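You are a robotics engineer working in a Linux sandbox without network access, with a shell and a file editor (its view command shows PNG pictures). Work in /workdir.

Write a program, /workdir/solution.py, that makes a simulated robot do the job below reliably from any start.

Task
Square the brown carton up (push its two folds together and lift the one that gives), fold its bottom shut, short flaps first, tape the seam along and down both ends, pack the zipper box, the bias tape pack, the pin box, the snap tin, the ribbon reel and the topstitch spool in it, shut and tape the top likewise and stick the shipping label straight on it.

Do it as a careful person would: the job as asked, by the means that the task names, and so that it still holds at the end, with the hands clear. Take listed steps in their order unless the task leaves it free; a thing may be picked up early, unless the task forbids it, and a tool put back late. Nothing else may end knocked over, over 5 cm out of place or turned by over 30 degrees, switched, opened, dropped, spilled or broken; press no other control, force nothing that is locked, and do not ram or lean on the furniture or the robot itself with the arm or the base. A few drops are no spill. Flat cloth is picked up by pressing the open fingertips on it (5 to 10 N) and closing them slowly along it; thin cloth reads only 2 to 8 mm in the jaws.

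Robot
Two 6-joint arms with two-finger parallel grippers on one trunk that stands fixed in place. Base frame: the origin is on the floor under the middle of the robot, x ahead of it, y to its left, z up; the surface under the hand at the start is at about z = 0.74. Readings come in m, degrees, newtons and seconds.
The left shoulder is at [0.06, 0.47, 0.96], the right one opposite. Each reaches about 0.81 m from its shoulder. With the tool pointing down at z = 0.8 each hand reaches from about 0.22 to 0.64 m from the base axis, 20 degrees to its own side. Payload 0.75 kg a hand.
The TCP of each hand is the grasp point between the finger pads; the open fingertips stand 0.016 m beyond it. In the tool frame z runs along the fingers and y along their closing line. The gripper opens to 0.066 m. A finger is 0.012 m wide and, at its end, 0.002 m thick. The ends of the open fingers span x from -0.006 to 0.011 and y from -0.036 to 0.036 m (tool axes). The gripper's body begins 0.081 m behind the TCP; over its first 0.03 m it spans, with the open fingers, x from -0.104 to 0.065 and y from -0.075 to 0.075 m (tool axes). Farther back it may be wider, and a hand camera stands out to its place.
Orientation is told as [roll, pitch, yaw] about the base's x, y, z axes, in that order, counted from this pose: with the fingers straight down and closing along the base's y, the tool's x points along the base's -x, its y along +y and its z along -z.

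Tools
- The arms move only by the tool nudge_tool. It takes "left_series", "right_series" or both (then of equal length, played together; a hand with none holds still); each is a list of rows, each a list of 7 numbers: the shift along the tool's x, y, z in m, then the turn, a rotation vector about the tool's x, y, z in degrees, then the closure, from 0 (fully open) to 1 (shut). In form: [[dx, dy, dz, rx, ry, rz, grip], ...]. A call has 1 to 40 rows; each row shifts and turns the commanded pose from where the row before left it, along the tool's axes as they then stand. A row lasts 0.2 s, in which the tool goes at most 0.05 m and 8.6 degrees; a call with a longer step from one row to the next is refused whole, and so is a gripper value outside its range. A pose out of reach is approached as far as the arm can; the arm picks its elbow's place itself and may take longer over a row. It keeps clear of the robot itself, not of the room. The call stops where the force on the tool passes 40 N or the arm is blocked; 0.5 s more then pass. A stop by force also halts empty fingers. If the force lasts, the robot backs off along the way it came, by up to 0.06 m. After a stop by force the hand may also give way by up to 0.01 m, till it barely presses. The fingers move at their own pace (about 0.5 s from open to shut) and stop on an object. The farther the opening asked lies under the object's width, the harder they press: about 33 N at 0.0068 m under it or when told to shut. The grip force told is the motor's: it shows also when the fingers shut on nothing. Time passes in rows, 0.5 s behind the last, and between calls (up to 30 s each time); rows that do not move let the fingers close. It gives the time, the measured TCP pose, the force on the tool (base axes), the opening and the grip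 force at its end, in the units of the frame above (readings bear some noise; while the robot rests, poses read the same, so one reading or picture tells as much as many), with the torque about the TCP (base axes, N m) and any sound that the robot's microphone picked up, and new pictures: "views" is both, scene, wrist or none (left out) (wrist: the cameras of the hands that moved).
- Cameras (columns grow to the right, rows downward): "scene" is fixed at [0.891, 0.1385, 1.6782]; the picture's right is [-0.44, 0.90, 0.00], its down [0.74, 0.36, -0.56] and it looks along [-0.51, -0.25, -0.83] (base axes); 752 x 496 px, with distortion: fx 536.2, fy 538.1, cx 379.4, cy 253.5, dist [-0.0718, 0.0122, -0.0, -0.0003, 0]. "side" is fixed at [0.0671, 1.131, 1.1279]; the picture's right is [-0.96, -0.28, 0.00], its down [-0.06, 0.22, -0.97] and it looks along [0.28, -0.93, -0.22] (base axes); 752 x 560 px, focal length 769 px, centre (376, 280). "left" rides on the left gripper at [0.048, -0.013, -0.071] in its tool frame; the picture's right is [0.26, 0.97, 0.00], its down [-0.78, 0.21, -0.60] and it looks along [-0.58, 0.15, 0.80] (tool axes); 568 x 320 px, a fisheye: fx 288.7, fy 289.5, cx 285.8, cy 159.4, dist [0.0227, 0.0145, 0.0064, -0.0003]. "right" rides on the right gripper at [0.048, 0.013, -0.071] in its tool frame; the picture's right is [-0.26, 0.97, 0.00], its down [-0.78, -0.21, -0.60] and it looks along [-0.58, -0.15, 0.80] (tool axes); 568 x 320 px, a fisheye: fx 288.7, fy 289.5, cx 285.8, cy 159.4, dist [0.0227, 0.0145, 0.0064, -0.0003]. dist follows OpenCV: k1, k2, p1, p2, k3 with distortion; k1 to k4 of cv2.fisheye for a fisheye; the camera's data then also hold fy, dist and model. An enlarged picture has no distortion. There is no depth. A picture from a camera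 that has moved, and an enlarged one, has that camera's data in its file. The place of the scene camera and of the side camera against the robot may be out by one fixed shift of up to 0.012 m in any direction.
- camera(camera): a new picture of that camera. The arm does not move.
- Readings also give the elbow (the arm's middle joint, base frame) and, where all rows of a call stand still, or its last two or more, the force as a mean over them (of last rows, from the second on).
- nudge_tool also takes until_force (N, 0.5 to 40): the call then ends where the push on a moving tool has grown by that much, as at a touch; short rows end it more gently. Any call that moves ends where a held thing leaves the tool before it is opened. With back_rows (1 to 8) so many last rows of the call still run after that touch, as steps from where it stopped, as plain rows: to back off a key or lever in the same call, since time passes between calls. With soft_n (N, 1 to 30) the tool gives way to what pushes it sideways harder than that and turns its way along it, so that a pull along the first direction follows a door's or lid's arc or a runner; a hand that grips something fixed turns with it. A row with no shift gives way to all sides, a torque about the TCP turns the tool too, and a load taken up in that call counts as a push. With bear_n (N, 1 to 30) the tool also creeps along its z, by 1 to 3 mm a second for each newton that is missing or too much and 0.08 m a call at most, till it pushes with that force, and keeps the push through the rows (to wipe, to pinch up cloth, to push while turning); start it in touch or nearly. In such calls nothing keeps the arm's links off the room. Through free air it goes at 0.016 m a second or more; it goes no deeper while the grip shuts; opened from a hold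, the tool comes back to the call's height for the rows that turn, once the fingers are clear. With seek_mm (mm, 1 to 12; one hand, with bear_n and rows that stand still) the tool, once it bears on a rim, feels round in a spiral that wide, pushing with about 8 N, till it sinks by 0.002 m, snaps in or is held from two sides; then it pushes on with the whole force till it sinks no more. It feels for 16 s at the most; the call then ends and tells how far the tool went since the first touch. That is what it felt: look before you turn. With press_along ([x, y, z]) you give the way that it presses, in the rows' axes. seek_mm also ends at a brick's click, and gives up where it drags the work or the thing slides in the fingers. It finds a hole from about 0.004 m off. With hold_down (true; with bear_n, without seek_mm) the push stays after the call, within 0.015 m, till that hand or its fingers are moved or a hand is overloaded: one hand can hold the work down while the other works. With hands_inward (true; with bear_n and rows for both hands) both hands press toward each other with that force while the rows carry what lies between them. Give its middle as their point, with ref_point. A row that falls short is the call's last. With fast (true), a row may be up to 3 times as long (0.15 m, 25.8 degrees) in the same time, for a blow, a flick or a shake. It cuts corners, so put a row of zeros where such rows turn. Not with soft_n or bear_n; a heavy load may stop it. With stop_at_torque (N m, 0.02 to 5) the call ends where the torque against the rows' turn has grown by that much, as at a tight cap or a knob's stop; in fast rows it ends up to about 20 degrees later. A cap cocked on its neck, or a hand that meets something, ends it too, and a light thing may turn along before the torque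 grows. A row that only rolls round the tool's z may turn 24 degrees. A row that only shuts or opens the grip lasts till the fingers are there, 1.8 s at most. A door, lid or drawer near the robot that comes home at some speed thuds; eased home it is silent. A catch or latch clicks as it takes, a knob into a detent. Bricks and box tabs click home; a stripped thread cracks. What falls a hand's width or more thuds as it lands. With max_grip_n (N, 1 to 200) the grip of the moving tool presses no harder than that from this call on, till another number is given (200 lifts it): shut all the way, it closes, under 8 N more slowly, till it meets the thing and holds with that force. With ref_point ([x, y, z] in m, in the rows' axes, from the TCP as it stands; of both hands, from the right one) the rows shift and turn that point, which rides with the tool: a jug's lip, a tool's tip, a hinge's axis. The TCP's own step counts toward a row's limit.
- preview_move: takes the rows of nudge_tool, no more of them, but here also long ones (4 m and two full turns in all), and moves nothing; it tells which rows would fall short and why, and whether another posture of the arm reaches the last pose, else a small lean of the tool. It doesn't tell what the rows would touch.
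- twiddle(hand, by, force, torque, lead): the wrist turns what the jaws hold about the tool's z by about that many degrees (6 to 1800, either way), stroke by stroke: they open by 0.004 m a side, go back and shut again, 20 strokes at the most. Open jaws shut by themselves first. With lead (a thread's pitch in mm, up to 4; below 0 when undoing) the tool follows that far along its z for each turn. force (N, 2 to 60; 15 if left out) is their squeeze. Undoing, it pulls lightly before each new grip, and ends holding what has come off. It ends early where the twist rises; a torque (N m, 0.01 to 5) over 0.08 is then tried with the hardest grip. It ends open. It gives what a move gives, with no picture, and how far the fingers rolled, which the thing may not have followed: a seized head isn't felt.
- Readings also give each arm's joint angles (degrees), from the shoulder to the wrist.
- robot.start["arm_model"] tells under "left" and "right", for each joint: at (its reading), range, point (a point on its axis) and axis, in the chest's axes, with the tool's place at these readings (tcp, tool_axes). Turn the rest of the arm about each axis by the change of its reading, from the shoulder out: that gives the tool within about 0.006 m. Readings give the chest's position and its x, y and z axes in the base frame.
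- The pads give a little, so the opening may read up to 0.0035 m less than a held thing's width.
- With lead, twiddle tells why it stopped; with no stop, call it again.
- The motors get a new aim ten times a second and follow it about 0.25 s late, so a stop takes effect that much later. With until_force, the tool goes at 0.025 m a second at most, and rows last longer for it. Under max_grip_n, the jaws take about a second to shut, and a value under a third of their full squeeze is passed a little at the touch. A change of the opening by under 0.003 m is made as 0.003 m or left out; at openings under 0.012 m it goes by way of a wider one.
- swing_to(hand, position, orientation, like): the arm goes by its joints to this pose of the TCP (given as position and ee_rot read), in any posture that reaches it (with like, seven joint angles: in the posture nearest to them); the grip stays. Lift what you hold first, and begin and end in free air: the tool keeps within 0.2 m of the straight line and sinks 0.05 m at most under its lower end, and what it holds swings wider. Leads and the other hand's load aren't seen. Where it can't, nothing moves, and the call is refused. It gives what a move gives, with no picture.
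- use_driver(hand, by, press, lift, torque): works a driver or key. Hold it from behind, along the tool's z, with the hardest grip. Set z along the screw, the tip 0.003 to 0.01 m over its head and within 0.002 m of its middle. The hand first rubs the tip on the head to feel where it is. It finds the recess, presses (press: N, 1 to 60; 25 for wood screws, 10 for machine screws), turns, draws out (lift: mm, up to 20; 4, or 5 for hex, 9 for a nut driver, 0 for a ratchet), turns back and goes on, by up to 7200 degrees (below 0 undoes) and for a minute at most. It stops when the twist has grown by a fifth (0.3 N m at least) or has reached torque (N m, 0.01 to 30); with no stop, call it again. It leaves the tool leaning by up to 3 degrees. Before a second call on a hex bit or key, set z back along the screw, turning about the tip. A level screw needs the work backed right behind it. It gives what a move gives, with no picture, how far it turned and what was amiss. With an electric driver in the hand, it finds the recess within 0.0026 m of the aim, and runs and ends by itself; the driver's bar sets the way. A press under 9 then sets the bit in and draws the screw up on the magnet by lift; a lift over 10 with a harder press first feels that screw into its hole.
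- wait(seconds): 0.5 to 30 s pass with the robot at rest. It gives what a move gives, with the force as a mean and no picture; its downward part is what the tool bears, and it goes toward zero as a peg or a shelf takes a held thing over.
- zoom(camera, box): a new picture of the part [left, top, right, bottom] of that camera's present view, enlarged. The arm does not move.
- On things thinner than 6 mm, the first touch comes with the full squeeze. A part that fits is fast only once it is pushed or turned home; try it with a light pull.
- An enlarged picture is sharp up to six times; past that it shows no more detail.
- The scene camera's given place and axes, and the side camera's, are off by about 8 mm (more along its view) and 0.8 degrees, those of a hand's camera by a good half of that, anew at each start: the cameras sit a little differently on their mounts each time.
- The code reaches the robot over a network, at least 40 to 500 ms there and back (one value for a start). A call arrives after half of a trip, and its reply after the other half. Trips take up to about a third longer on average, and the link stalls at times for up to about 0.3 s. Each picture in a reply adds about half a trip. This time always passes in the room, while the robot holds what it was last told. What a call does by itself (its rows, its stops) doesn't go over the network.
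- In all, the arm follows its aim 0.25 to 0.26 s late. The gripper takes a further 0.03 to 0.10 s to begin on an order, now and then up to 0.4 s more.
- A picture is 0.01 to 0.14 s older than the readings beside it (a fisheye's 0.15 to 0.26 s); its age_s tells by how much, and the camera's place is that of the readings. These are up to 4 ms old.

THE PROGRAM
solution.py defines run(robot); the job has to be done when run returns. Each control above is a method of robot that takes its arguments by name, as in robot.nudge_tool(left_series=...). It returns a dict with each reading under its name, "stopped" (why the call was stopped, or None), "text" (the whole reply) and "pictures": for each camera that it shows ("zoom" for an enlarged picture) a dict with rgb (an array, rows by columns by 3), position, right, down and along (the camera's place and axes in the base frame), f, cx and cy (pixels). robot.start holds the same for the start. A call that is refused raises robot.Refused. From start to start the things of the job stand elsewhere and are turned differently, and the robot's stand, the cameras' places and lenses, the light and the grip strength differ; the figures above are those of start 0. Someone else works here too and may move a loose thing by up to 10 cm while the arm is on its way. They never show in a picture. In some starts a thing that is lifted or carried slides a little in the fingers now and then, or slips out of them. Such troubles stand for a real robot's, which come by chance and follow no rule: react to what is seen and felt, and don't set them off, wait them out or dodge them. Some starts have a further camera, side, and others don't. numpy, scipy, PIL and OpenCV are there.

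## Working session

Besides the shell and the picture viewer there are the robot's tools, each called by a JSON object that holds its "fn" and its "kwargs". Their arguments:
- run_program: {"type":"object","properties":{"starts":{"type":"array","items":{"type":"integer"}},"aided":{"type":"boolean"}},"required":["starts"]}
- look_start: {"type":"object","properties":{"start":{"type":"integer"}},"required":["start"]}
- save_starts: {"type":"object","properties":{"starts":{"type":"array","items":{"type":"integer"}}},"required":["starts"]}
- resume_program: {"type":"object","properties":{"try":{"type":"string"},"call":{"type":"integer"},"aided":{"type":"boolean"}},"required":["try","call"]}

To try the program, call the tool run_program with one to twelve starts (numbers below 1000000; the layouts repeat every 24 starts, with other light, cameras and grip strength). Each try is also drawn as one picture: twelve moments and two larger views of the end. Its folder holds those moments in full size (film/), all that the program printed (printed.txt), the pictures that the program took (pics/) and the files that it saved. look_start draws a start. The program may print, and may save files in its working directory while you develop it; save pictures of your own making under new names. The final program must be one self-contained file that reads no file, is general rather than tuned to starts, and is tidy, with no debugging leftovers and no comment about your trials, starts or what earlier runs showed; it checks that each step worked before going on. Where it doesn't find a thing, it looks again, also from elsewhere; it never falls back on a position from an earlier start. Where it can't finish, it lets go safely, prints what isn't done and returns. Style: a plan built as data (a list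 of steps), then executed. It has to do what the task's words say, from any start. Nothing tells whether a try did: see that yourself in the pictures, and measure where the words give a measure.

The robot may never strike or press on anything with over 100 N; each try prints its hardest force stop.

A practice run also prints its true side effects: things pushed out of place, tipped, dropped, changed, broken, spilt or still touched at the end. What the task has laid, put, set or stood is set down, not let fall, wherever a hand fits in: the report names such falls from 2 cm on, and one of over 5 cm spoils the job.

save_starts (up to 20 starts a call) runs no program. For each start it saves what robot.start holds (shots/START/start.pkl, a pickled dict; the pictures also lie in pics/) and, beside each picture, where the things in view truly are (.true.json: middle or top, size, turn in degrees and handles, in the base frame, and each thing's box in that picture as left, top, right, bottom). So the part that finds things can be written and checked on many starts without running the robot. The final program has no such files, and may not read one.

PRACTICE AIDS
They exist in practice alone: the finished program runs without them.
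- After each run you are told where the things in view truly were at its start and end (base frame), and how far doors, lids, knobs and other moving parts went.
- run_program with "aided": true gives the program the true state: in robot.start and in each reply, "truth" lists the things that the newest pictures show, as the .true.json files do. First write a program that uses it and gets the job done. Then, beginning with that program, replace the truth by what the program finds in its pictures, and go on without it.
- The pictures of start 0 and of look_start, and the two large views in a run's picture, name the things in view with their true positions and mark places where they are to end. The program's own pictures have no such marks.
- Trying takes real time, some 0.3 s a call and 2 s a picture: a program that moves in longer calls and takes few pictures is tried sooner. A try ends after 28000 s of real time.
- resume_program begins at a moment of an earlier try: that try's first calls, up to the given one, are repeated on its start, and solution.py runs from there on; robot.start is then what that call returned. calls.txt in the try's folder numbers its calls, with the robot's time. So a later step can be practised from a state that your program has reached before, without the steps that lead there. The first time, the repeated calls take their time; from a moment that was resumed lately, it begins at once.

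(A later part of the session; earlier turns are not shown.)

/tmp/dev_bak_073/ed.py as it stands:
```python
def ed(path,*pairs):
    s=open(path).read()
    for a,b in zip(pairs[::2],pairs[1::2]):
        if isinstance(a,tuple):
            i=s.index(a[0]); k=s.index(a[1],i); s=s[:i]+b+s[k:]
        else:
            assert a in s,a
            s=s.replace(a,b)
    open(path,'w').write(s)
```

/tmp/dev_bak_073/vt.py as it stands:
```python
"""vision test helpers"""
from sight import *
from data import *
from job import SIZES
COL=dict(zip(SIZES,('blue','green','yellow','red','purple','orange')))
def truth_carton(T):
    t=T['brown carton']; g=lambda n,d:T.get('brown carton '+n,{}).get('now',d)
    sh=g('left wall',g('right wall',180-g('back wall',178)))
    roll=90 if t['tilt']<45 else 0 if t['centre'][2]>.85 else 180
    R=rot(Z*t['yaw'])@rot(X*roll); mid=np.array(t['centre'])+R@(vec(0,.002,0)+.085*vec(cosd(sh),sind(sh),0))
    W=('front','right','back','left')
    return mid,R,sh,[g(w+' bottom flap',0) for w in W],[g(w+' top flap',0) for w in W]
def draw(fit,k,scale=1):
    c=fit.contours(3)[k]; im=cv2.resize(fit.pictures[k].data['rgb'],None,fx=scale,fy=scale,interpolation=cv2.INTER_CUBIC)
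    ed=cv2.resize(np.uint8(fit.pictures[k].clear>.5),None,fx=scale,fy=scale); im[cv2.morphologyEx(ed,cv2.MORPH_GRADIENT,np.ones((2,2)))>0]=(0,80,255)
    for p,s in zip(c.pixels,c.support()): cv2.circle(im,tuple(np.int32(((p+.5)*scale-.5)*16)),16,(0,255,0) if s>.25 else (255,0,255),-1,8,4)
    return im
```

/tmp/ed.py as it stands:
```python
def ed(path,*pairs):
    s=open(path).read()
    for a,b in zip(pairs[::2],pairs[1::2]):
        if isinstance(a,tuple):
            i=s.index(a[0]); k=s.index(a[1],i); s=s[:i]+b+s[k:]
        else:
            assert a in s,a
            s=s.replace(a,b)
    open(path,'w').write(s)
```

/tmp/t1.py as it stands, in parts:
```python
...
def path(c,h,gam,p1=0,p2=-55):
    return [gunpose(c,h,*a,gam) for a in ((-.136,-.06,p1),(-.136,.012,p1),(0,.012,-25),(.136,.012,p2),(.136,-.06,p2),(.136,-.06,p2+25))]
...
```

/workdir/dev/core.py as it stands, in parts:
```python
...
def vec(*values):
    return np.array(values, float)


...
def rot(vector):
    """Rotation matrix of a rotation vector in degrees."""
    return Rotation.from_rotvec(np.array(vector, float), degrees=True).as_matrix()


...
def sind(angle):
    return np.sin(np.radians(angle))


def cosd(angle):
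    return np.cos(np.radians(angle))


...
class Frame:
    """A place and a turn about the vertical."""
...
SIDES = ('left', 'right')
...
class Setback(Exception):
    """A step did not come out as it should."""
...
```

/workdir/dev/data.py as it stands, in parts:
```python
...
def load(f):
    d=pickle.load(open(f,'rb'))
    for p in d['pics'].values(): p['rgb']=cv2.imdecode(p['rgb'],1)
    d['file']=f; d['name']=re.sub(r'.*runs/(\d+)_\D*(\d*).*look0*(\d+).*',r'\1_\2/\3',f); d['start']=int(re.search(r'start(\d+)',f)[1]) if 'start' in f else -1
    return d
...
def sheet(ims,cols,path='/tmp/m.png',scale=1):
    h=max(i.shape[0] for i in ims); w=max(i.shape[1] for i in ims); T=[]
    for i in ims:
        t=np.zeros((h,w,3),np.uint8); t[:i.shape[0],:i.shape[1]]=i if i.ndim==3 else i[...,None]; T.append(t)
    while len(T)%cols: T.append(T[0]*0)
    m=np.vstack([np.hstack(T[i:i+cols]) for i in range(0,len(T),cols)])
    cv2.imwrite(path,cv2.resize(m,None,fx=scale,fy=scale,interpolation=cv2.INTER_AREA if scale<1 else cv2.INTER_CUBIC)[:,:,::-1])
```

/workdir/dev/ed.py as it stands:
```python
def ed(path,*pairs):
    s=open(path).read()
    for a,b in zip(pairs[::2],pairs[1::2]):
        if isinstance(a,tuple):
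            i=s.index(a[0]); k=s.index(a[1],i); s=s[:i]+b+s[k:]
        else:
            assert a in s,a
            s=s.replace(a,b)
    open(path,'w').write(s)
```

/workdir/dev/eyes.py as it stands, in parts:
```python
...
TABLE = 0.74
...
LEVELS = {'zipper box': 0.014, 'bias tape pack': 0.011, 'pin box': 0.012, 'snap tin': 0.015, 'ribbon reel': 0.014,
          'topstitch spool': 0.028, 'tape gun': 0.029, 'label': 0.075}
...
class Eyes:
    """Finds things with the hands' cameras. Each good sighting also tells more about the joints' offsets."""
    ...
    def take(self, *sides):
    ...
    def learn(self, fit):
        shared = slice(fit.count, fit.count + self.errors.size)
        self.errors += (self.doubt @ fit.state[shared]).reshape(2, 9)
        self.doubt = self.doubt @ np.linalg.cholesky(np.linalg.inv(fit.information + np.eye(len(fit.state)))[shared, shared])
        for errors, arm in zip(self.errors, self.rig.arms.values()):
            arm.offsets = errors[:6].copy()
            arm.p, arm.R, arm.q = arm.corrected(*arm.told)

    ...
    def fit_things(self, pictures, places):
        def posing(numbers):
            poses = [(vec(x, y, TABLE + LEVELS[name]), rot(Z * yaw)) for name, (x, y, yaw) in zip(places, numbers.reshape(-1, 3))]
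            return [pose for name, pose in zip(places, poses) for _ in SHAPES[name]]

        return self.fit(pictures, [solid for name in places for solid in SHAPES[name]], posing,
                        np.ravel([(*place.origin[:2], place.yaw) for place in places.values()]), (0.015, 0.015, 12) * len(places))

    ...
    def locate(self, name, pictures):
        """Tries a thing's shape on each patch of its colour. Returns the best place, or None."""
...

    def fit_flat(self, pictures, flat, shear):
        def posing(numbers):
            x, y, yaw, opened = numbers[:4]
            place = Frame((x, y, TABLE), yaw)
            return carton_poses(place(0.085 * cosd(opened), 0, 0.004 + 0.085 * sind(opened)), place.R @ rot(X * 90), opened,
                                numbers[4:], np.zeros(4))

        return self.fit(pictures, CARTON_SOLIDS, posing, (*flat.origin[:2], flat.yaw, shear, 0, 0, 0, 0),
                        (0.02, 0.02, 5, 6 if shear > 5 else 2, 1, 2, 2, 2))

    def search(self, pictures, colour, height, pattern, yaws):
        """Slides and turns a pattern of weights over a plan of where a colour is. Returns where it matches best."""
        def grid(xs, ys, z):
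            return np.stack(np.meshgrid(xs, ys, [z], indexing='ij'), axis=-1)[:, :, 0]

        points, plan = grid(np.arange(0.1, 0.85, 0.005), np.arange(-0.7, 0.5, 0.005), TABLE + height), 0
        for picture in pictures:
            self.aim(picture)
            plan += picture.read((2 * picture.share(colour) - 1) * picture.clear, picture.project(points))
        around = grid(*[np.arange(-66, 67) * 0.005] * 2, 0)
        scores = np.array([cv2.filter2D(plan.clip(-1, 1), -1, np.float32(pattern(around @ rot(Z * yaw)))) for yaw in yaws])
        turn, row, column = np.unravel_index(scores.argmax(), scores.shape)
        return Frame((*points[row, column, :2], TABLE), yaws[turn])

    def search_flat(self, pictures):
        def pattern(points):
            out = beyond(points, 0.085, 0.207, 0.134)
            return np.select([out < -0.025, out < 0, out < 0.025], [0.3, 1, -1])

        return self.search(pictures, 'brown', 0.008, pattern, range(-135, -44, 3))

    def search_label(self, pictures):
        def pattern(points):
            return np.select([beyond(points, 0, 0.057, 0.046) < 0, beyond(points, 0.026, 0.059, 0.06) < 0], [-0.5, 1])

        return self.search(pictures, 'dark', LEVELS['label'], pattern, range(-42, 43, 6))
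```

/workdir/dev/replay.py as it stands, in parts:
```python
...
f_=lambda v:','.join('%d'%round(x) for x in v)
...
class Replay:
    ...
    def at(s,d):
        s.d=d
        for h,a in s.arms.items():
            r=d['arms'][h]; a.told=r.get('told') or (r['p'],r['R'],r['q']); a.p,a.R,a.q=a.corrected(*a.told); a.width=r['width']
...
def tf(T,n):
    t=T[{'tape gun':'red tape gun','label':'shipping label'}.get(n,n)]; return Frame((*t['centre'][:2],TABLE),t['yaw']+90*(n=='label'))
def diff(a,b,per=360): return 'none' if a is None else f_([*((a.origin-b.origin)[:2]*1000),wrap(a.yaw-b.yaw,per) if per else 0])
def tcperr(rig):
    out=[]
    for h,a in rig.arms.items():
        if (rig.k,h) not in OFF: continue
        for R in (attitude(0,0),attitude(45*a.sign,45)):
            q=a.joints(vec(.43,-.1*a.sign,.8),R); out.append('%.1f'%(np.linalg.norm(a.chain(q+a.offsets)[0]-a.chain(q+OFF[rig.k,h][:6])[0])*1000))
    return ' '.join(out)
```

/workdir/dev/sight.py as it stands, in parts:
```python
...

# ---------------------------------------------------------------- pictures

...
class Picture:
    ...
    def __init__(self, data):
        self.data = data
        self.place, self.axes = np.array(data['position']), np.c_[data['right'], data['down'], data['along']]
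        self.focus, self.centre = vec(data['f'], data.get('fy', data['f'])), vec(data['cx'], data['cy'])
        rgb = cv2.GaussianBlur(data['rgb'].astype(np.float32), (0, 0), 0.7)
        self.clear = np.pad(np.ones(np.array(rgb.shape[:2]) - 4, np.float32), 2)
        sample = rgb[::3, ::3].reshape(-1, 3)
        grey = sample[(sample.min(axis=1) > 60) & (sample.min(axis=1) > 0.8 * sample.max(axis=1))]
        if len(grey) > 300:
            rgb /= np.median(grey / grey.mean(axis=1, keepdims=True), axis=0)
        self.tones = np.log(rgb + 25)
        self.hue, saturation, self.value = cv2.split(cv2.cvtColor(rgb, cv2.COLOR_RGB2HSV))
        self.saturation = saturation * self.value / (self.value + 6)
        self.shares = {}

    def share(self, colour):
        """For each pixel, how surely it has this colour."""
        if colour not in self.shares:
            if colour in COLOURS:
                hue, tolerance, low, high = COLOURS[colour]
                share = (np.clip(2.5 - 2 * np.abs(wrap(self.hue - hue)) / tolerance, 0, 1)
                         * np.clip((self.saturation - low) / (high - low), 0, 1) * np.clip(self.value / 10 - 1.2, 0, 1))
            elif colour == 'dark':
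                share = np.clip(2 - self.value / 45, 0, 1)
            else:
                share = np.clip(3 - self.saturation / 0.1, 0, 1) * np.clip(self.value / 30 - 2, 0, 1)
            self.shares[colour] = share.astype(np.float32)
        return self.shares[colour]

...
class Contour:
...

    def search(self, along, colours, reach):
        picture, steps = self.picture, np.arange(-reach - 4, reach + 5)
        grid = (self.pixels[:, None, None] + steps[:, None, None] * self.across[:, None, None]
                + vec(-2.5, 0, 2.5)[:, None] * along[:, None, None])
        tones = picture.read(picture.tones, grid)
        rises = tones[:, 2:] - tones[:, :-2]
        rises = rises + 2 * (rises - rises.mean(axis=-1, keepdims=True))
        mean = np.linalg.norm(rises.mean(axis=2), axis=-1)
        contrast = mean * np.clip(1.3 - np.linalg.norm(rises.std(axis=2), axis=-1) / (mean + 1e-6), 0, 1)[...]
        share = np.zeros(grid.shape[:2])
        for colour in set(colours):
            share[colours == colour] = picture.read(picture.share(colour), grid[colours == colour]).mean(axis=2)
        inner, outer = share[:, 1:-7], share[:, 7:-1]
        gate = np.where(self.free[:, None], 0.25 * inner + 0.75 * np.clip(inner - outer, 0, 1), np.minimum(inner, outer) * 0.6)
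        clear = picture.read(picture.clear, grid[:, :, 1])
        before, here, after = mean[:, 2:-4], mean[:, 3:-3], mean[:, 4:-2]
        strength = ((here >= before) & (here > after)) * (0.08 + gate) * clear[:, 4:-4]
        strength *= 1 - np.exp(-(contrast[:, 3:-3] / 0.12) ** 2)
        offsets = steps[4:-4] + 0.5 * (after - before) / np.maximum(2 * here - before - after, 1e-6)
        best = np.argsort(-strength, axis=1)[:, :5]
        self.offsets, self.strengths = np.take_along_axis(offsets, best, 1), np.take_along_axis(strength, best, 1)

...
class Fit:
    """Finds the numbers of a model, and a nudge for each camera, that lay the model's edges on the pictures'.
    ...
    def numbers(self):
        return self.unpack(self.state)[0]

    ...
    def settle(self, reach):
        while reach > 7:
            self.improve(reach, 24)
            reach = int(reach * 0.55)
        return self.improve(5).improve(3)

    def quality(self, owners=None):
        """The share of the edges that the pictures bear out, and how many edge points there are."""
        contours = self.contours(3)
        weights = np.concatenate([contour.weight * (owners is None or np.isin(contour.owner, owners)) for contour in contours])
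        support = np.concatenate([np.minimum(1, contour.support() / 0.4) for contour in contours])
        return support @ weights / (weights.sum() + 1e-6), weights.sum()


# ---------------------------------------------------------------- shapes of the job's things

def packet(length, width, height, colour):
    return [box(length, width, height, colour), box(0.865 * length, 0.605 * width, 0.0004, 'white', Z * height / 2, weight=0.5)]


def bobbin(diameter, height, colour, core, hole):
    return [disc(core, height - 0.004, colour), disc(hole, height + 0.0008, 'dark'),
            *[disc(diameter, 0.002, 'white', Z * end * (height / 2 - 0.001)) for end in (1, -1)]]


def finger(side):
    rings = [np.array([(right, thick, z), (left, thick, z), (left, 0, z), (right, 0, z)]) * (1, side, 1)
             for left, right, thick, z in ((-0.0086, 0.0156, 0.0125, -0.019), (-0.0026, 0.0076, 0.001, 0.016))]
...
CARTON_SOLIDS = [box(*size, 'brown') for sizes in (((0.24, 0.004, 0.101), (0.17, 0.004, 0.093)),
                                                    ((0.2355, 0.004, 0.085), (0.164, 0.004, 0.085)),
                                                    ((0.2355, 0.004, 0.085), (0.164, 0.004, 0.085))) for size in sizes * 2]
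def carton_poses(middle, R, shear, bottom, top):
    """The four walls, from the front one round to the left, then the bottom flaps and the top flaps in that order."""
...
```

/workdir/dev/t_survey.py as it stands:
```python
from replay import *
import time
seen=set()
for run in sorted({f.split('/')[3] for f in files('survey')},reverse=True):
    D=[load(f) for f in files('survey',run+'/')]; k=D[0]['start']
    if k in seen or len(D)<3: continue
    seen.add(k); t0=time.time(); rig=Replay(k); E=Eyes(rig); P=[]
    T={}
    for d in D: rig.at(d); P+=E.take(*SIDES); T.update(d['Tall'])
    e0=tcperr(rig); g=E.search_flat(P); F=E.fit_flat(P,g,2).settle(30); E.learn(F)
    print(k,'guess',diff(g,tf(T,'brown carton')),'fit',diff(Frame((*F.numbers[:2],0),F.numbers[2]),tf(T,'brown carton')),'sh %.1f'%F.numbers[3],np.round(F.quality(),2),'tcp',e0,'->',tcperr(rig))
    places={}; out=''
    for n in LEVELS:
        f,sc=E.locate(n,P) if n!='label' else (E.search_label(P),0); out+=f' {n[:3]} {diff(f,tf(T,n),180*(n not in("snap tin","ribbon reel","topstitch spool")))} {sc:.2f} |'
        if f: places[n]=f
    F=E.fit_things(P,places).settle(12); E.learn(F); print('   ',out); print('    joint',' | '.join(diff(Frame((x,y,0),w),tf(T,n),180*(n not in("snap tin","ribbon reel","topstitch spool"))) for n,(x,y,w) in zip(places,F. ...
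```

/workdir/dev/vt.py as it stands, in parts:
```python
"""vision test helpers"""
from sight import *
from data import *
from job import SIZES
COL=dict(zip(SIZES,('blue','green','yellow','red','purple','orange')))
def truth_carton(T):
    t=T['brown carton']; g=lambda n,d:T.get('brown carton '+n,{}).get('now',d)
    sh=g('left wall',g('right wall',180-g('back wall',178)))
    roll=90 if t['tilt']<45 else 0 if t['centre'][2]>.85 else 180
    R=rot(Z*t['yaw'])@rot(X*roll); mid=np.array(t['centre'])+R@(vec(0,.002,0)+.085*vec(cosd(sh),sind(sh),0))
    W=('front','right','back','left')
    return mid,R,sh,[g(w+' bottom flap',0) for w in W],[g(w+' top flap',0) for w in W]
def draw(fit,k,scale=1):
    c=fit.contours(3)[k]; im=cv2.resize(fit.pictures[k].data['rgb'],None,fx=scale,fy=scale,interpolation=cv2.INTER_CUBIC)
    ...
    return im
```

View /tmp/m.png

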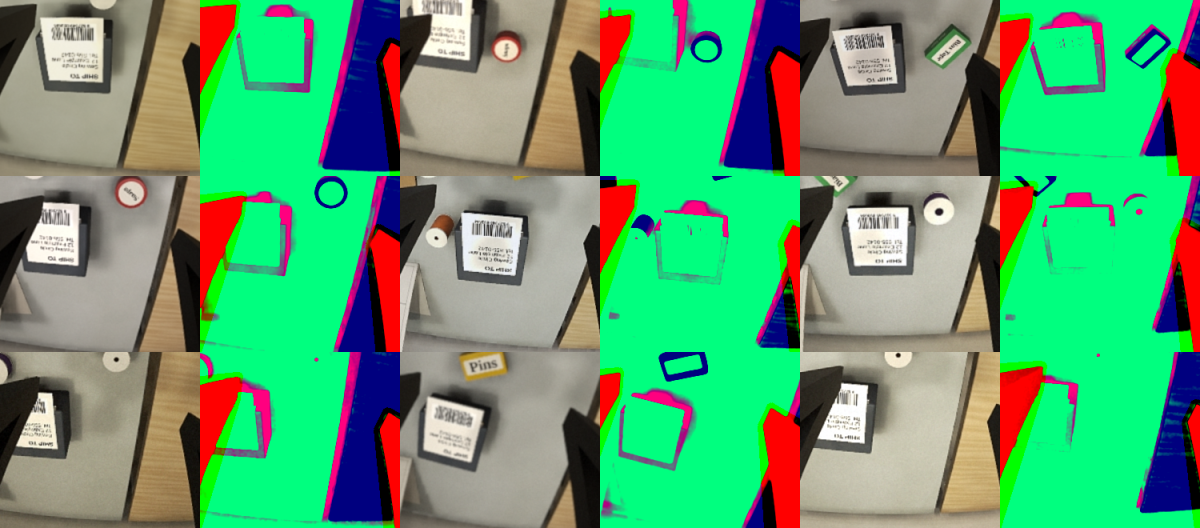

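```bash
cd /workdir/dev; python3 - <<'E'
from ed import ed
ed('sight.py',"rgb /= np.median(grey / grey.mean(axis=1, keepdims=True), axis=0)","rgb *= 150 / np.median(grey) / np.median(grey / grey.mean(axis=1, keepdims=True), axis=0)",
"np.clip(2 - self.value / 45, 0, 1)\n","np.clip((110 - self.value) / 35, 0, 1)\n            elif colour == 'bright':\n                share = self.share('white') * np.clip(self.value / 150 - 0.5, 0, 1)\n")
ed('eyes.py',"[-0.5, 1])","[0.7, -1])","self.search(pictures, 'dark',","self.search(pictures, 'bright',")
E
export OMP_NUM_THREADS=1 OPENBLAS_NUM_THREADS=1; python3 t_survey.py | grep -v '^     zip' 
```

```text
9 guess 5,5,0 fit 2,-3,0 sh 1.9 [  0.9 355.6] tcp 2.1 10.2 3.6 7.9 -> 1.6 4.1 5.9 7.7
    joint 1,-2,0 | 1,-3,0 | 0,-3,0 | 1,-4,0 | 1,-3,0 | 0,-2,0 | 0,-4,0 | -1,-2,0 tcp 3.1 7.3 6.2 9.0 1.7s
6 guess 23,-14,2 fit -1,-6,-1 sh 2.3 [  0.91 447.8 ] tcp 4.4 9.2 1.2 19.2 -> 3.9 4.0 2.2 2.6
    joint 3,0,-1 | 1,-1,0 | 1,0,-1 | 2,-2,0 | 1,-3,0 | 3,-1,0 | -4,-2,0 | 2,-2,-1 tcp 3.3 6.1 1.2 1.5 1.8s
20 guess 3,3,-2 fit 0,1,0 sh 2.4 [  0.9 463.2] tcp 4.9 13.7 3.0 8.4 -> 2.2 9.2 3.4 3.5
    joint 0,2,-1 | 0,0,-1 | 0,0,-1 | 1,1,0 | 0,2,0 | 1,1,0 | 0,-2,0 | 0,0,0 tcp 3.6 7.3 1.5 2.4 1.8s
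2 guess 5,-29,-3 fit 4,2,0 sh 2.0 [  0.88 485.  ] tcp 7.8 28.5 8.4 6.9 -> 7.0 10.7 2.0 6.9
    joint -5,1,1 | -2,2,0 | -1,0,1 | -3,5,0 | -1,4,0 | -2,3,0 | 8,3,1 | -2,6,1 tcp 2.4 4.8 2.4 8.5 1.8s
16 guess 3,-5,-3 fit 10,3,0 sh 1.5 [  0.91 388.2 ] tcp 4.2 8.7 9.7 13.9 -> 5.1 4.2 2.9 6.5
    joint 6,1,0 | 7,2,0 | 7,3,0 | 7,2,0 | 8,3,0 | 7,4,0 | 9,1,0 | 7,3,0 tcp 6.8 10.2 4.0 4.7 1.9s
13 guess 3,-5,3 fit 0,1,0 sh 2.5 [  0.89 368.2 ] tcp 5.5 10.8 1.5 5.8 -> 6.8 8.8 2.8 3.2
    joint -3,2,0 | -2,3,0 | -2,1,0 | -2,2,0 | -5,3,0 | -4,3,0 | 2,0,0 | -4,4,0 tcp 2.5 2.5 2.6 3.4 1.6s
4 guess -26,31,17 fit -3,1,1 sh 1.6 [  0.79 418.2 ] tcp 3.2 4.4 1.8 13.0 -> 3.8 6.0 5.9 8.3
    joint -1,-1,0 | 0,-1,0 | -1,-1,0 | 0,-2,0 | 0,-1,0 | 0,-1,0 | 3,-2,0 | -1,-1,0 tcp 1.6 2.5 3.3 6.4 2.2s
10 guess -3,15,-1 fit 4,-2,0 sh 2.4 [  0.86 386.2 ] tcp 4.4 17.0 0.4 10.6 -> 4.3 6.2 1.7 6.3
    joint 2,-3,1 | 2,-3,0 | 2,-3,0 | 2,-3,0 | 2,-3,0 | 1,-3,0 | 3,-4,0 | -1,-2,0 tcp 6.1 12.8 1.3 6.8 1.7s
0 guess -5,5,1 fit 2,0,0 sh 2.7 [  0.89 355.6 ] tcp 5.3 9.2 1.6 6.0 -> 5.9 9.6 3.3 2.7
    joint -5,2,1 | -2,1,1 | -3,3,0 | -2,3,0 | -3,0,0 | -5,3,0 | 8,3,1 | -4,6,0 tcp 2.7 5.2 2.8 2.0 1.7s
23 guess -7,20,-3 fit -6,1,0 sh 1.4 [  0.91 438.  ] tcp 2.7 4.1 6.4 6.7 -> 4.3 5.4 6.4 7.6
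    joint -4,0,-1 | -5,-1,0 | -3,0,2 | -3,0,0 | -3,0,0 | -8,-3,0 | -5,-2,0 tcp 3.7 5.1 6.8 7.8 1.5s
```

```bash
cd /workdir/dev; python3 - <<'E'
from ed import ed
ed('sight.py',("    def quality(","# ------------------------------------------------"+"---------------- shapes"),'''    def quality(self, owners=None):
        """The share of the edges that the pictures bear out, and how many edge points there are."""
        contours = self.contours(3)
        weights = np.concatenate([contour.weight * (owners is None or np.isin(contour.owner, owners)) for contour in contours])
        support = np.concatenate([np.minimum(1, contour.support() / 0.4) for contour in contours])
        return support @ weights / (weights.sum() + 1e-6), weights.sum()

    def score(self):
        quality, count = self.quality()
        return (quality - 0.35) * count

    def sweep(self, index, values):
        """Sets one number to the best of these values."""
        def score(value):
            self.guess[index], self.state[index] = value, 0
            return self.score()

        score(max(values, key=score))


''')
ed('eyes.py',("    def fit_flat(","    def search("),'''    def fit_flat(self, pictures, flat, shear):
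        def posing(numbers):
            x, y, yaw, opened = numbers[:4]
            place = Frame((x, y, TABLE), yaw)
            return carton_poses(place(0.085 * cosd(opened), 0, 0.004 + 0.085 * sind(opened)), place.R @ rot(X * 90), opened,
                                numbers[4:], np.zeros(4))

        return self.fit(pictures, CARTON_SOLIDS, posing, (*flat.origin[:2], flat.yaw, shear, 0, 0, 0, 0),
                        (0.02, 0.02, 5, 8 if shear > 5 else 2, 1, 2, 2, 2))

    def flat(self, pictures, expected, shears):
        """The place of the lying carton, and how far it stands open."""
        found = self.search_flat(pictures)
        fit = max((self.fit_flat(pictures, place, shear).settle(30) for place in (expected or found, found) for shear in shears),
                  key=Fit.score)
        self.accept(fit, 'the carton')
        return Frame((*fit.numbers[:2], TABLE), fit.numbers[2]), fit.numbers[3]

    def accept(self, fit, what):
        quality, count = fit.quality()
        self.last = fit
        if quality < 0.5 or count < 20:
            raise Setback(f'{what} is not seen clearly')
        if quality > 0.7:
            self.learn(fit)

    def fit_carton(self, pictures, place, height, roll, flaps, lower):
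        def posing(numbers):
            x, y, yaw, shear = numbers[:4]
            return carton_poses(vec(x, y, TABLE + height), rot(Z * yaw) @ rot(X * roll), shear, numbers[4:], [lower] * 4)

        return self.fit(pictures, CARTON_SOLIDS, posing, (*place.origin[:2], place.yaw, 90, *flaps), (0.015, 0.015, 5, 3, 7, 7, 7, 7))

    def carton(self, pictures, expected, *model):
        """The place of the squared carton, the angle between its walls, and how far its flaps are folded in."""
        fit = self.fit_carton(pictures, expected, *model).settle(30)
        if fit.quality()[0] < 0.75:
            places = [Frame(expected(x, y, 0), expected.yaw + turn) for x, y, turn in
                      np.random.default_rng(0).uniform(-1, 1, (14, 3)) * (0.06, 0.06, 18)]
            fit = max([fit] + [self.fit_carton(pictures, place, *model).settle(30) for place in places], key=Fit.score)
        for index in range(4, 8):
            fit.sweep(index, [fit.numbers[index], *range(-60, 125, 3)])
        self.accept(fit.settle(8), 'the carton')
        return Frame((*fit.numbers[:2], TABLE), fit.numbers[2]), fit.numbers[3], fit.numbers[4:]

    def thing(self, pictures, name, expected):
        """The place of a thing that is seen about where it was expected, or None."""
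        distance = np.linalg.norm(pictures[0].place - expected.origin)
        fit = self.fit_things(pictures, {name: expected}).settle(int(7 / distance))
        self.last = fit
        quality, count = fit.quality()
        if quality > 0.6 and count > 30:
            return Frame((*fit.numbers[:2], TABLE), fit.numbers[2])
        return self.locate(name, pictures)[0]

''')
E
cat > t_run.py <<'E'
from replay import *
import sys,time
EXP={'open':(0,0,0,0),'short folded':(0,62,0,62),'creased':(0,95,0,95),'held':(88,92,88,92),'taped':(88,92,88,92),'spread':(-49,0,-49,0),'packing':(-49,0,-49,0),'lying':(88,92,88,92)}
ROUND=("snap tin","ribbon reel","topstitch spool")
def go(run,verbose=True):
    D=[load(f) for f in sorted(index()) if run+'/' in f]; k=D[0]['start']; rig=Replay(k); E=Eyes(rig); P=[]; ims=[]; flat=None; errs=[]
    for d in D:
        if d['tag'] in('peek','roller','spot'): continue
        rig.at(d); T={**d['Tall'],**d['T']}; I=d['info']; t0=time.time(); out=''
        pics=E.take(*[h for h in SIDES if h in d['pics']])
        try:
            if d['tag']=='survey':
                P+=pics
                if len(P)<6: continue
                flat,sh=E.flat(P,None,(2,)); pl={n:E.locate(n,P)[0] if n!='label' else E.search_label(P) for n in LEVELS}; F=E.fit_things(P,pl).settle(12); E.learn(F); out=diff(flat,tf(T,'brown carton'))
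            elif d['tag']=='flat':
                flat,sh=E.flat(pics,flat,(2,18,35,55,77)); out=diff(flat,tf(T,'brown carton'))+' sh %.0f/%d'%(sh,truth_carton(T)[2])
            elif d['tag']=='item':
                n=I['name']
                if n not in d['T']: continue
                f=E.thing(pics,n,Frame(*I['guess'])); out=n[:3]+' '+diff(f,tf(T,n),180*(n not in ROUND))+' t%d'%T[n]['tilt']
            elif d['tag']=='gun': out=diff(E.thing(pics,'tape gun',pl['tape gun']),tf(T,'tape gun'))
            elif d['tag']=='carton':
                st=I['state']
                if st=='both held': continue
                c=truth_carton(T); up=I['rim']<.15
                f,sh,fl=E.carton(pics,Frame(*I['guess']),*((.089,90,EXP[st],0) if st=='lying' else (I['rim']-.0495,0,EXP[st],90*up)))
                tfl=np.array(c[4])[[2,1,0,3]] if up else c[3]
                out=f"{st} {diff(f,Frame(c[0],T['brown carton']['yaw']))} sh {sh:.0f}/{180-c[2] if up else c[2]} {f_(fl)} / {f_(tfl)}"; ims.append([draw(E.last,i) for i in range(len(pics))])
        except Setback as e: out=str(e)
        if verbose is True or d['tag'] in verbose: print(d['name'],d['tag'],out,'q %.2f %d'%E.last.quality(),'tcp',tcperr(rig),'%.1fs'%(time.time()-t0))
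    return ims
if __name__=='__main__':
    ims=go(sys.argv[1],sys.argv[2].split(',') if len(sys.argv)>2 else True); pickle.dump(ims,open('/tmp/ims.pkl','wb'))
E
export OMP_NUM_THREADS=1 OPENBLAS_NUM_THREADS=1; python3 t_run.py 073_start20
```

```text
073_20/9 survey 0,1,0 q 0.83 188 tcp 3.6 7.3 1.5 2.4 2.3s
073_20/16 item sna 0,1,0 t0 q 0.96 62 tcp 3.6 7.3 1.5 2.4 0.0s
073_20/23 item sna 0,1,0 t0 q 0.95 58 tcp 3.6 7.3 1.5 2.4 0.1s
073_20/27 item sna 2,-1,0 t0 q 0.93 62 tcp 3.6 7.3 1.5 2.4 0.0s
073_20/41 item pin 0,-2,0 t0 q 0.94 79 tcp 3.6 7.3 1.5 2.4 0.0s
073_20/55 item top -2,-2,0 t0 q 0.63 83 tcp 3.6 7.3 1.5 2.4 0.0s
073_20/70 flat -1,-2,0 sh 2/2 q 0.87 274 tcp 2.5 5.3 1.3 1.7 1.4s
073_20/77 flat -1,0,0 sh 2/2 q 0.91 314 tcp 2.4 4.8 1.3 1.6 1.5s
073_20/84 flat 0,-1,-1 sh 3/2 q 0.88 287 tcp 2.3 4.1 1.4 1.7 1.5s
073_20/91 flat -1,-1,-1 sh 3/2 q 0.88 282 tcp 2.3 3.7 1.4 1.7 1.5s
073_20/98 flat -1,0,0 sh 2/2 q 0.88 291 tcp 2.3 3.4 1.6 1.9 1.5s
073_20/105 flat -1,-1,0 sh 3/2 q 0.88 286 tcp 2.3 3.3 1.5 1.7 1.6s
073_20/137 flat -1,-1,0 sh 73/72 q 0.89 364 tcp 2.1 2.6 1.0 1.3 1.3s
073_20/154 carton open -1,-1,-1 sh 89/88.9 -1,18,-1,-6 / 0,18,-1,-7 q 0.88 436 tcp 2.1 2.3 1.3 2.4 3.3s
073_20/162 carton short folded 0,-1,-1 sh 88/87.6 -1,55,-2,57 / -1,55,-2,58 q 0.89 435 tcp 2.3 2.5 1.6 3.4 3.1s
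073_20/181 carton creased -1,-1,0 sh 88/87.7 -1,85,0,91 / -1,87,0,92 q 0.86 420 tcp 2.0 2.6 1.8 3.7 3.3s
073_20/203 carton held -1,-2,0 sh 87/87.7 91,98,89,86 / 90,90,89,90 q 0.84 327 tcp 1.9 2.5 1.5 3.7 4.0s
073_20/206 gun -2,-3,0 q 0.78 105 tcp 1.9 2.5 1.5 3.7 0.0s
073_20/292 gun -1,-2,0 q 0.77 101 tcp 1.9 2.5 1.5 3.7 0.0s
073_20/297 carton taped 0,-1,-1 sh 88/87.8 74,86,88,89 / 90,90,90,90 q 0.78 362 tcp 1.9 2.7 1.5 3.9 3.2s
073_20/316 carton the carton is not seen clearly q 0.22 280 tcp 1.9 2.7 1.5 3.9 4.5s
073_20/329 carton open -1,-1,0 sh 92/92.2 -2,0,2,13 / -1,1,1,12 q 0.93 397 tcp 1.9 3.3 1.9 3.8 3.0s
073_20/339 carton open 0,-1,0 sh 92/92.2 0,1,1,11 / 0,1,1,12 q 0.91 380 tcp 1.9 3.5 1.8 3.4 3.1s
073_20/349 carton open 0,0,0 sh 92/92.2 0,1,1,12 / 0,1,1,12 q 0.91 389 tcp 1.9 3.8 1.8 3.2 3.1s
073_20/363 carton spread 0,0,0 sh 92/92.2 -44,1,-46,12 / -46,1,-46,12 q 0.92 409 tcp 2.0 4.1 2.1 3.3 3.0s
073_20/369 item rib 1,1,0 t0 q 0.66 96 tcp 2.0 4.1 2.1 3.3 0.0s
073_20/383 item rib -3,-1,0 t0 q 0.72 108 tcp 2.0 4.1 2.1 3.3 0.0s
073_20/395 carton packing -3,-3,0 sh 92/92.2 -46,0,-44,14 / -46,1,-46,12 q 0.92 209 tcp 1.9 4.1 2.1 3.3 1.9s
073_20/400 item bia 2,-1,-1 t0 q 0.99 90 tcp 1.9 4.1 2.1 3.3 0.0s
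073_20/408 item bia 0,-1,0 t0 q 1.00 90 tcp 1.9 4.1 2.1 3.3 0.0s
073_20/422 item bia -1,0,-1 t0 q 1.00 91 tcp 1.9 4.1 2.1 3.3 0.0s
073_20/431 item bia -1,0,0 t0 q 1.00 90 tcp 1.9 4.1 2.1 3.3 0.0s
073_20/443 carton packing 0,0,1 sh 90/92.2 2,1,-44,82 / -46,1,-45,47 q 0.69 249 tcp 1.9 4.1 2.1 3.3 3.1s
073_20/448 item pin 5,-1,-1 t0 q 0.92 79 tcp 1.9 4.1 2.1 3.3 0.0s
073_20/462 item pin -1,0,0 t0 q 1.00 82 tcp 1.9 4.1 2.1 3.3 0.0s
073_20/474 carton packing -2,0,0 sh 92/92.2 -51,0,-49,45 / -45,1,-50,47 q 0.82 179 tcp 1.7 4.0 1.9 3.1 3.0s
073_20/478 item zip 1,1,-1 t0 q 0.89 94 tcp 1.7 4.0 1.9 3.1 0.0s
073_20/492 item zip -1,0,-1 t0 q 0.99 82 tcp 1.7 4.0 1.9 3.1 0.0s
073_20/504 carton packing -2,-1,0 sh 92/92.2 -46,0,-49,46 / -45,1,-50,47 q 0.81 239 tcp 1.6 4.0 1.9 3.0 3.1s
073_20/509 item top none t90 q 0.21 80 tcp 1.6 4.0 1.9 3.0 0.1s
073_20/516 item top none t90 q 0.12 77 tcp 1.6 4.0 1.9 3.0 0.1s
073_20/519 item top none t90 q 0.23 78 tcp 1.6 4.0 1.9 3.0 0.1s
073_20/526 item top none t90 q 0.17 78 tcp 1.6 4.0 1.9 3.0 0.1s
073_20/533 item top none t90 q 0.26 78 tcp 1.6 4.0 1.9 3.0 0.1s
073_20/540 item top none t90 q 0.15 78 tcp 1.6 4.0 1.9 3.0 0.1s
073_20/545 item top none t90 q 0.26 79 tcp 1.6 4.0 1.9 3.0 0.1s
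073_20/552 item top none t90 q 0.21 80 tcp 1.6 4.0 1.9 3.0 0.1s
073_20/555 item top none t90 q 0.28 80 tcp 1.6 4.0 1.9 3.0 0.1s
073_20/562 item top none t90 q 0.16 80 tcp 1.6 4.0 1.9 3.0 0.1s
073_20/566 item top none t90 q 0.07 78 tcp 1.6 4.0 1.9 3.0 0.1s
073_20/573 item top none t90 q 0.07 78 tcp 1.6 4.0 1.9 3.0 0.1s
073_20/581 item top none t90 q 0.07 80 tcp 1.6 4.0 1.9 3.0 0.1s
073_20/588 item top none t90 q 0.08 78 tcp 1.6 4.0 1.9 3.0 0.1s
073_20/595 item top none t90 q 0.08 78 tcp 1.6 4.0 1.9 3.0 0.1s
073_20/602 item top none t90 q 0.07 78 tcp 1.6 4.0 1.9 3.0 0.1s
073_20/609 item top none t90 q 0.05 78 tcp 1.6 4.0 1.9 3.0 0.1s
073_20/616 item top none t90 q 0.06 78 tcp 1.6 4.0 1.9 3.0 0.1s
```

```bash
cd /workdir/dev; cat > /tmp/t.py <<'E'
import sys; sys.path.insert(0,'/workdir/dev')
from replay import *
ims=pickle.load(open('/tmp/ims.pkl','rb'))
d=get('073_20/316'); print(d['T']['brown carton'],d['info'])
sheet(ims[2]+[ims[3][0]]+ims[4]+[ims[3][1]]+[d['pics'][h]['rgb'] for h in SIDES]+ims[-3],3,scale=.9)
E
python3 /tmp/t.py
```

```text
{'name': 'brown carton', 'centre': [0.354, -0.221, 0.742], 'size': [0.24, 0.101, 0.004], 'yaw': -47.0, 'tilt': 0, 'foot_top_z': [0.74, 0.743]} {'state': 'lying', 'rim': 0.185, 'guess': (array([ 0.43, -0.15,  0.74]), -47.0)}
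```

View /tmp/m.png

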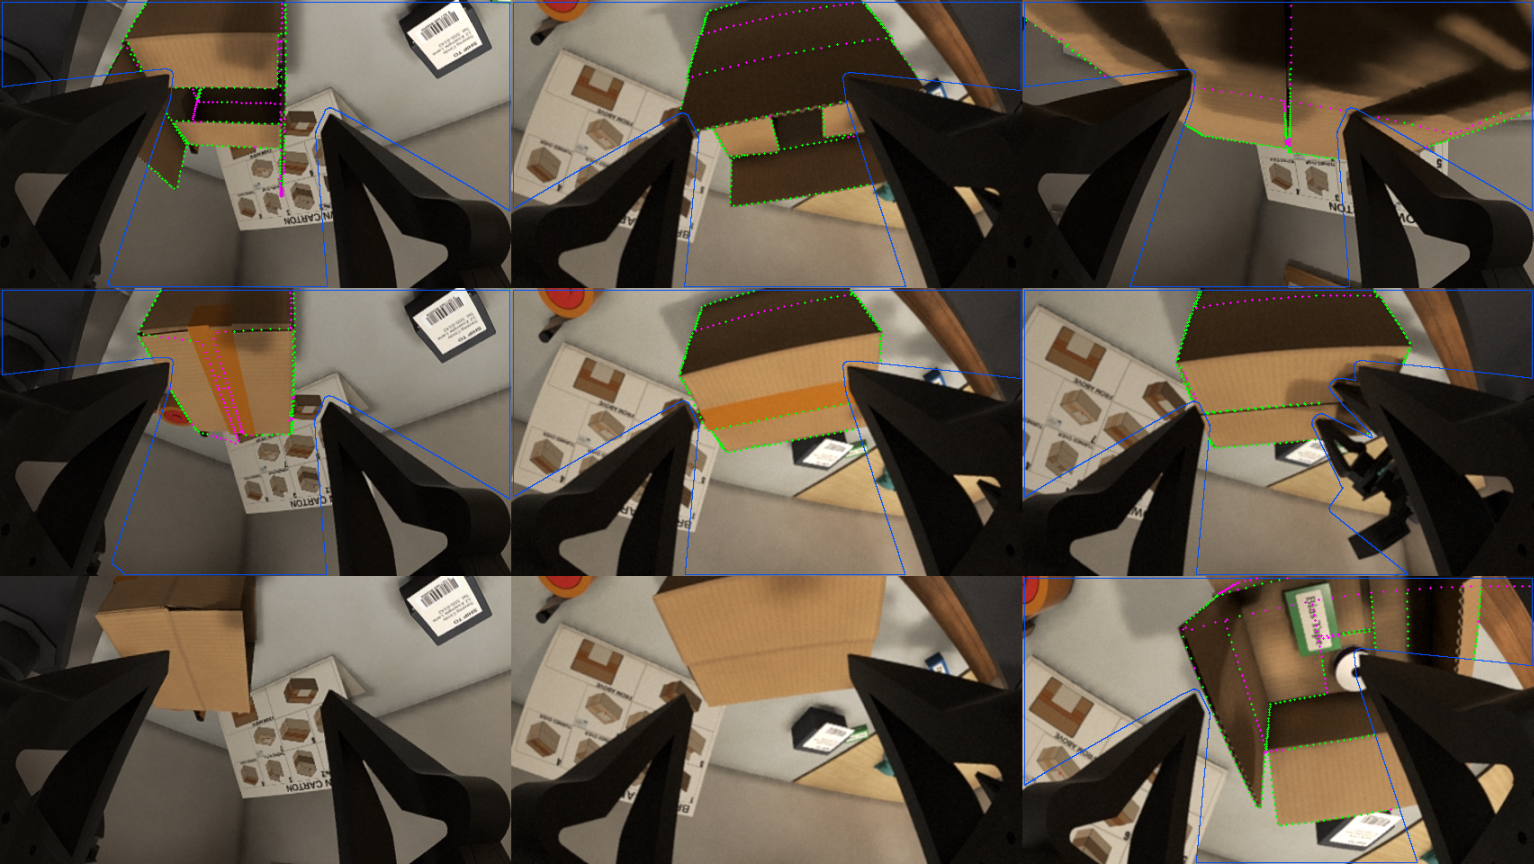

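```bash
cd /workdir; for k in 6 13 16; do echo "--- $k"; W=170 dev/L 073_start$k stand_up take_gun | grep -v ' [lr] p=' ; done
```

```text
--- 6
== stand_up [] call 231 t=374
   [236] T carton(536,-91,742 yaw -106.0 tilt 0)  bb=-1 fb=0 lb=1 lw=76 rb=0 rw=76
   [239] T carton(518,-123,745 yaw -105.0 tilt 2)  bb=-1 fb=0 lb=-6 lw=91 rb=0 rw=91
== fold_short_flaps [] call 244 t=401
   [248] T carton(364,-204,876 yaw -45.0 tilt 90)  bb=-1 fb=0 lb=-4 lw=87 rb=15 rw=87
   carton open 426,-142,740 -45.0 
== crease_short_flaps [] call 252 t=422
   [256] T carton(400,-245,876 yaw -41.0 tilt 90)  bb=-1 fb=0 ft=0 lb=1 lw=83 rb=30 rw=83
   carton short folded 457,-179,740 -41.0 
   [261] T carton(420,-259,893 yaw -42.0 tilt 89)  bb=-1 bt=1 fb=0 rb=55 rt=0 rw=86
   [267] T carton(384,-226,899 yaw -42.0 tilt 92)  bb=-2 fb=-1 ft=0 lb=28 lt=0 lw=82
== fold_long_flaps [0] call 269 t=452
   [273] T carton(402,-250,876 yaw -41.0 tilt 90)  bb=-1 fb=-1 lb=16 lw=84 rb=30 rw=84
   carton creased 459,-184,740 -41.0 
   [279] T carton(372,-209,876 yaw -49.0 tilt 90)  bb=-1 fb=0 lb=16 lw=83 rb=30 rw=83
   STOP 280 stopped in row 10 (left hand): the force on the tool passed its limit at 47 N 
   [288] T carton(442,-193,876 yaw -30.0 tilt 89)  bb=-7 fb=-2 ft=-9 lb=16 lw=73 rb=30
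   carton both held 486,-118,740 -30.0 
   STOP 289 stopped in row 9 (left hand): the arm was blocked (hand on something outside); the commanded pose is now the measured one
   STOP 290 stopped in row 12 (left hand): the arm was blocked (hand on something outside); the commanded pose is now the measured one
   [295] T carton(470,-190,876 yaw -17.0 tilt 90)  bb=-3 fb=-3 lb=11 lw=64 rb=13 rw=64
   carton held 495,-107,740 -17.0 
== take_gun [] call 295 t=493
--- 13
== stand_up [] call 103 t=194
   [108] T carton(487,-104,742 yaw -113.0 tilt 0)  bb=-1 fb=0 lb=0 lw=76 rb=0 rw=76
   [111] T carton(484,-125,743 yaw -113.0 tilt 2)  bb=-1 fb=1 lb=2 lw=84 rb=3 rw=84
== fold_short_flaps [] call 116 t=227
   [120] T carton(369,-196,876 yaw -44.0 tilt 90)  bb=-1 fb=1 lb=-4 lt=0 lw=87 rb=17
   carton open 429,-133,740 -44.0 
== crease_short_flaps [] call 124 t=251
   [128] T carton(404,-235,876 yaw -42.0 tilt 90)  bb=-1 fb=0 ft=3 lb=6 lt=0 lw=83 rb=30
   carton short folded 462,-170,740 -42.0 
   [133] T carton(421,-242,889 yaw -44.0 tilt 90)  bb=-1 bt=2 fb=0 rb=57 rt=0 rw=86
   STOP 138 stopped in row 8 (right hand): the held thing left the tool; the commanded pose is now the measured one
   [140] T carton(437,-232,917 yaw -32.0 tilt 93)  bb=-1 fb=-1 ft=3 lb=24 lt=0 lw=83
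== fold_long_flaps [0] call 142 t=290
   [146] T carton(406,-220,876 yaw -41.0 tilt 90)  bb=-1 fb=-1 lb=15 lt=0 lw=83 rb=30
   carton creased 463,-154,740 -41.0 
   [152] T carton(372,-212,876 yaw -47.0 tilt 90)  bb=-1 fb=0 lb=15 lw=83 rb=30 rw=83
   STOP 153 stopped in row 10 (left hand): the force on the tool passed its limit at 47 N 
   [161] T carton(440,-187,875 yaw -32.0 tilt 87)  bb=-7 fb=-2 ft=-15 lb=15 lw=73 rb=30
   carton both held 486,-113,740 -32.0 
   STOP 162 stopped in row 7 (left hand): the arm was blocked (hand on something outside); the commanded pose is now the measured one
   STOP 163 stopped in row 10 (left hand): the arm was blocked (hand on something outside); the commanded pose is now the measured one
   [168] T carton(377,-221,876 yaw -30.0 tilt 90)  bb=-2 bt=1 fb=0 lb=15 rb=27 rw=80
   carton held 420,-146,740 -30.0 
== take_gun [] call 168 t=336
--- 16
== stand_up [] call 106 t=169
   [111] T carton(509,-116,742 yaw -100.0 tilt 0)  bb=0 fb=0 lb=0 lw=72 rb=0 rw=72
   [114] T carton(506,-143,744 yaw -101.0 tilt 2)  bb=0 fb=2 lb=1 lw=92 rb=-4 rw=92
== fold_short_flaps [] call 119 t=195
   [123] T carton(371,-195,876 yaw -43.0 tilt 90)  bb=0 fb=1 lb=-4 lw=88 rb=18 rw=88
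   carton open 430,-131,740 -43.0 
== crease_short_flaps [] call 127 t=216
   [131] T carton(375,-197,876 yaw -41.0 tilt 90)  bb=-1 fb=0 lb=54 lw=87 rb=54 rw=87
   carton short folded 432,-131,740 -41.0 
   [136] T carton(373,-183,877 yaw -44.0 tilt 90)  bb=1 bt=0 fb=-2 rb=159 rt=0 rw=85
   [142] T carton(367,-176,876 yaw -43.0 tilt 90)  bb=1 fb=-1 ft=0 lb=146 lt=0 lw=87
== fold_long_flaps [0] call 144 t=248
   [148] T carton(362,-172,876 yaw -44.0 tilt 90)  bb=1 fb=-1 lb=80 lt=0 lw=87 rb=87 rw=87
   carton creased 422,-109,740 -44.0 
   [154] T carton(374,-206,876 yaw -43.0 tilt 89)  bb=1 fb=-1 lb=80 lw=87 rb=87 rw=87
   STOP 160 stopped in row 9 (left hand): the force on the tool passed its limit at 44 N 
   [163] T carton(385,-225,876 yaw -38.0 tilt 90)  bb=27 fb=17 lb=84 lw=89 rb=87 rw=89
   carton both held 439,-156,740 -38.0 
   [170] T carton(428,-219,876 yaw -15.0 tilt 90)  bb=40 fb=15 lb=86 lw=88 rb=88 rw=88
   carton held 451,-135,740 -15.0 
== take_gun [] call 170 t=283
```

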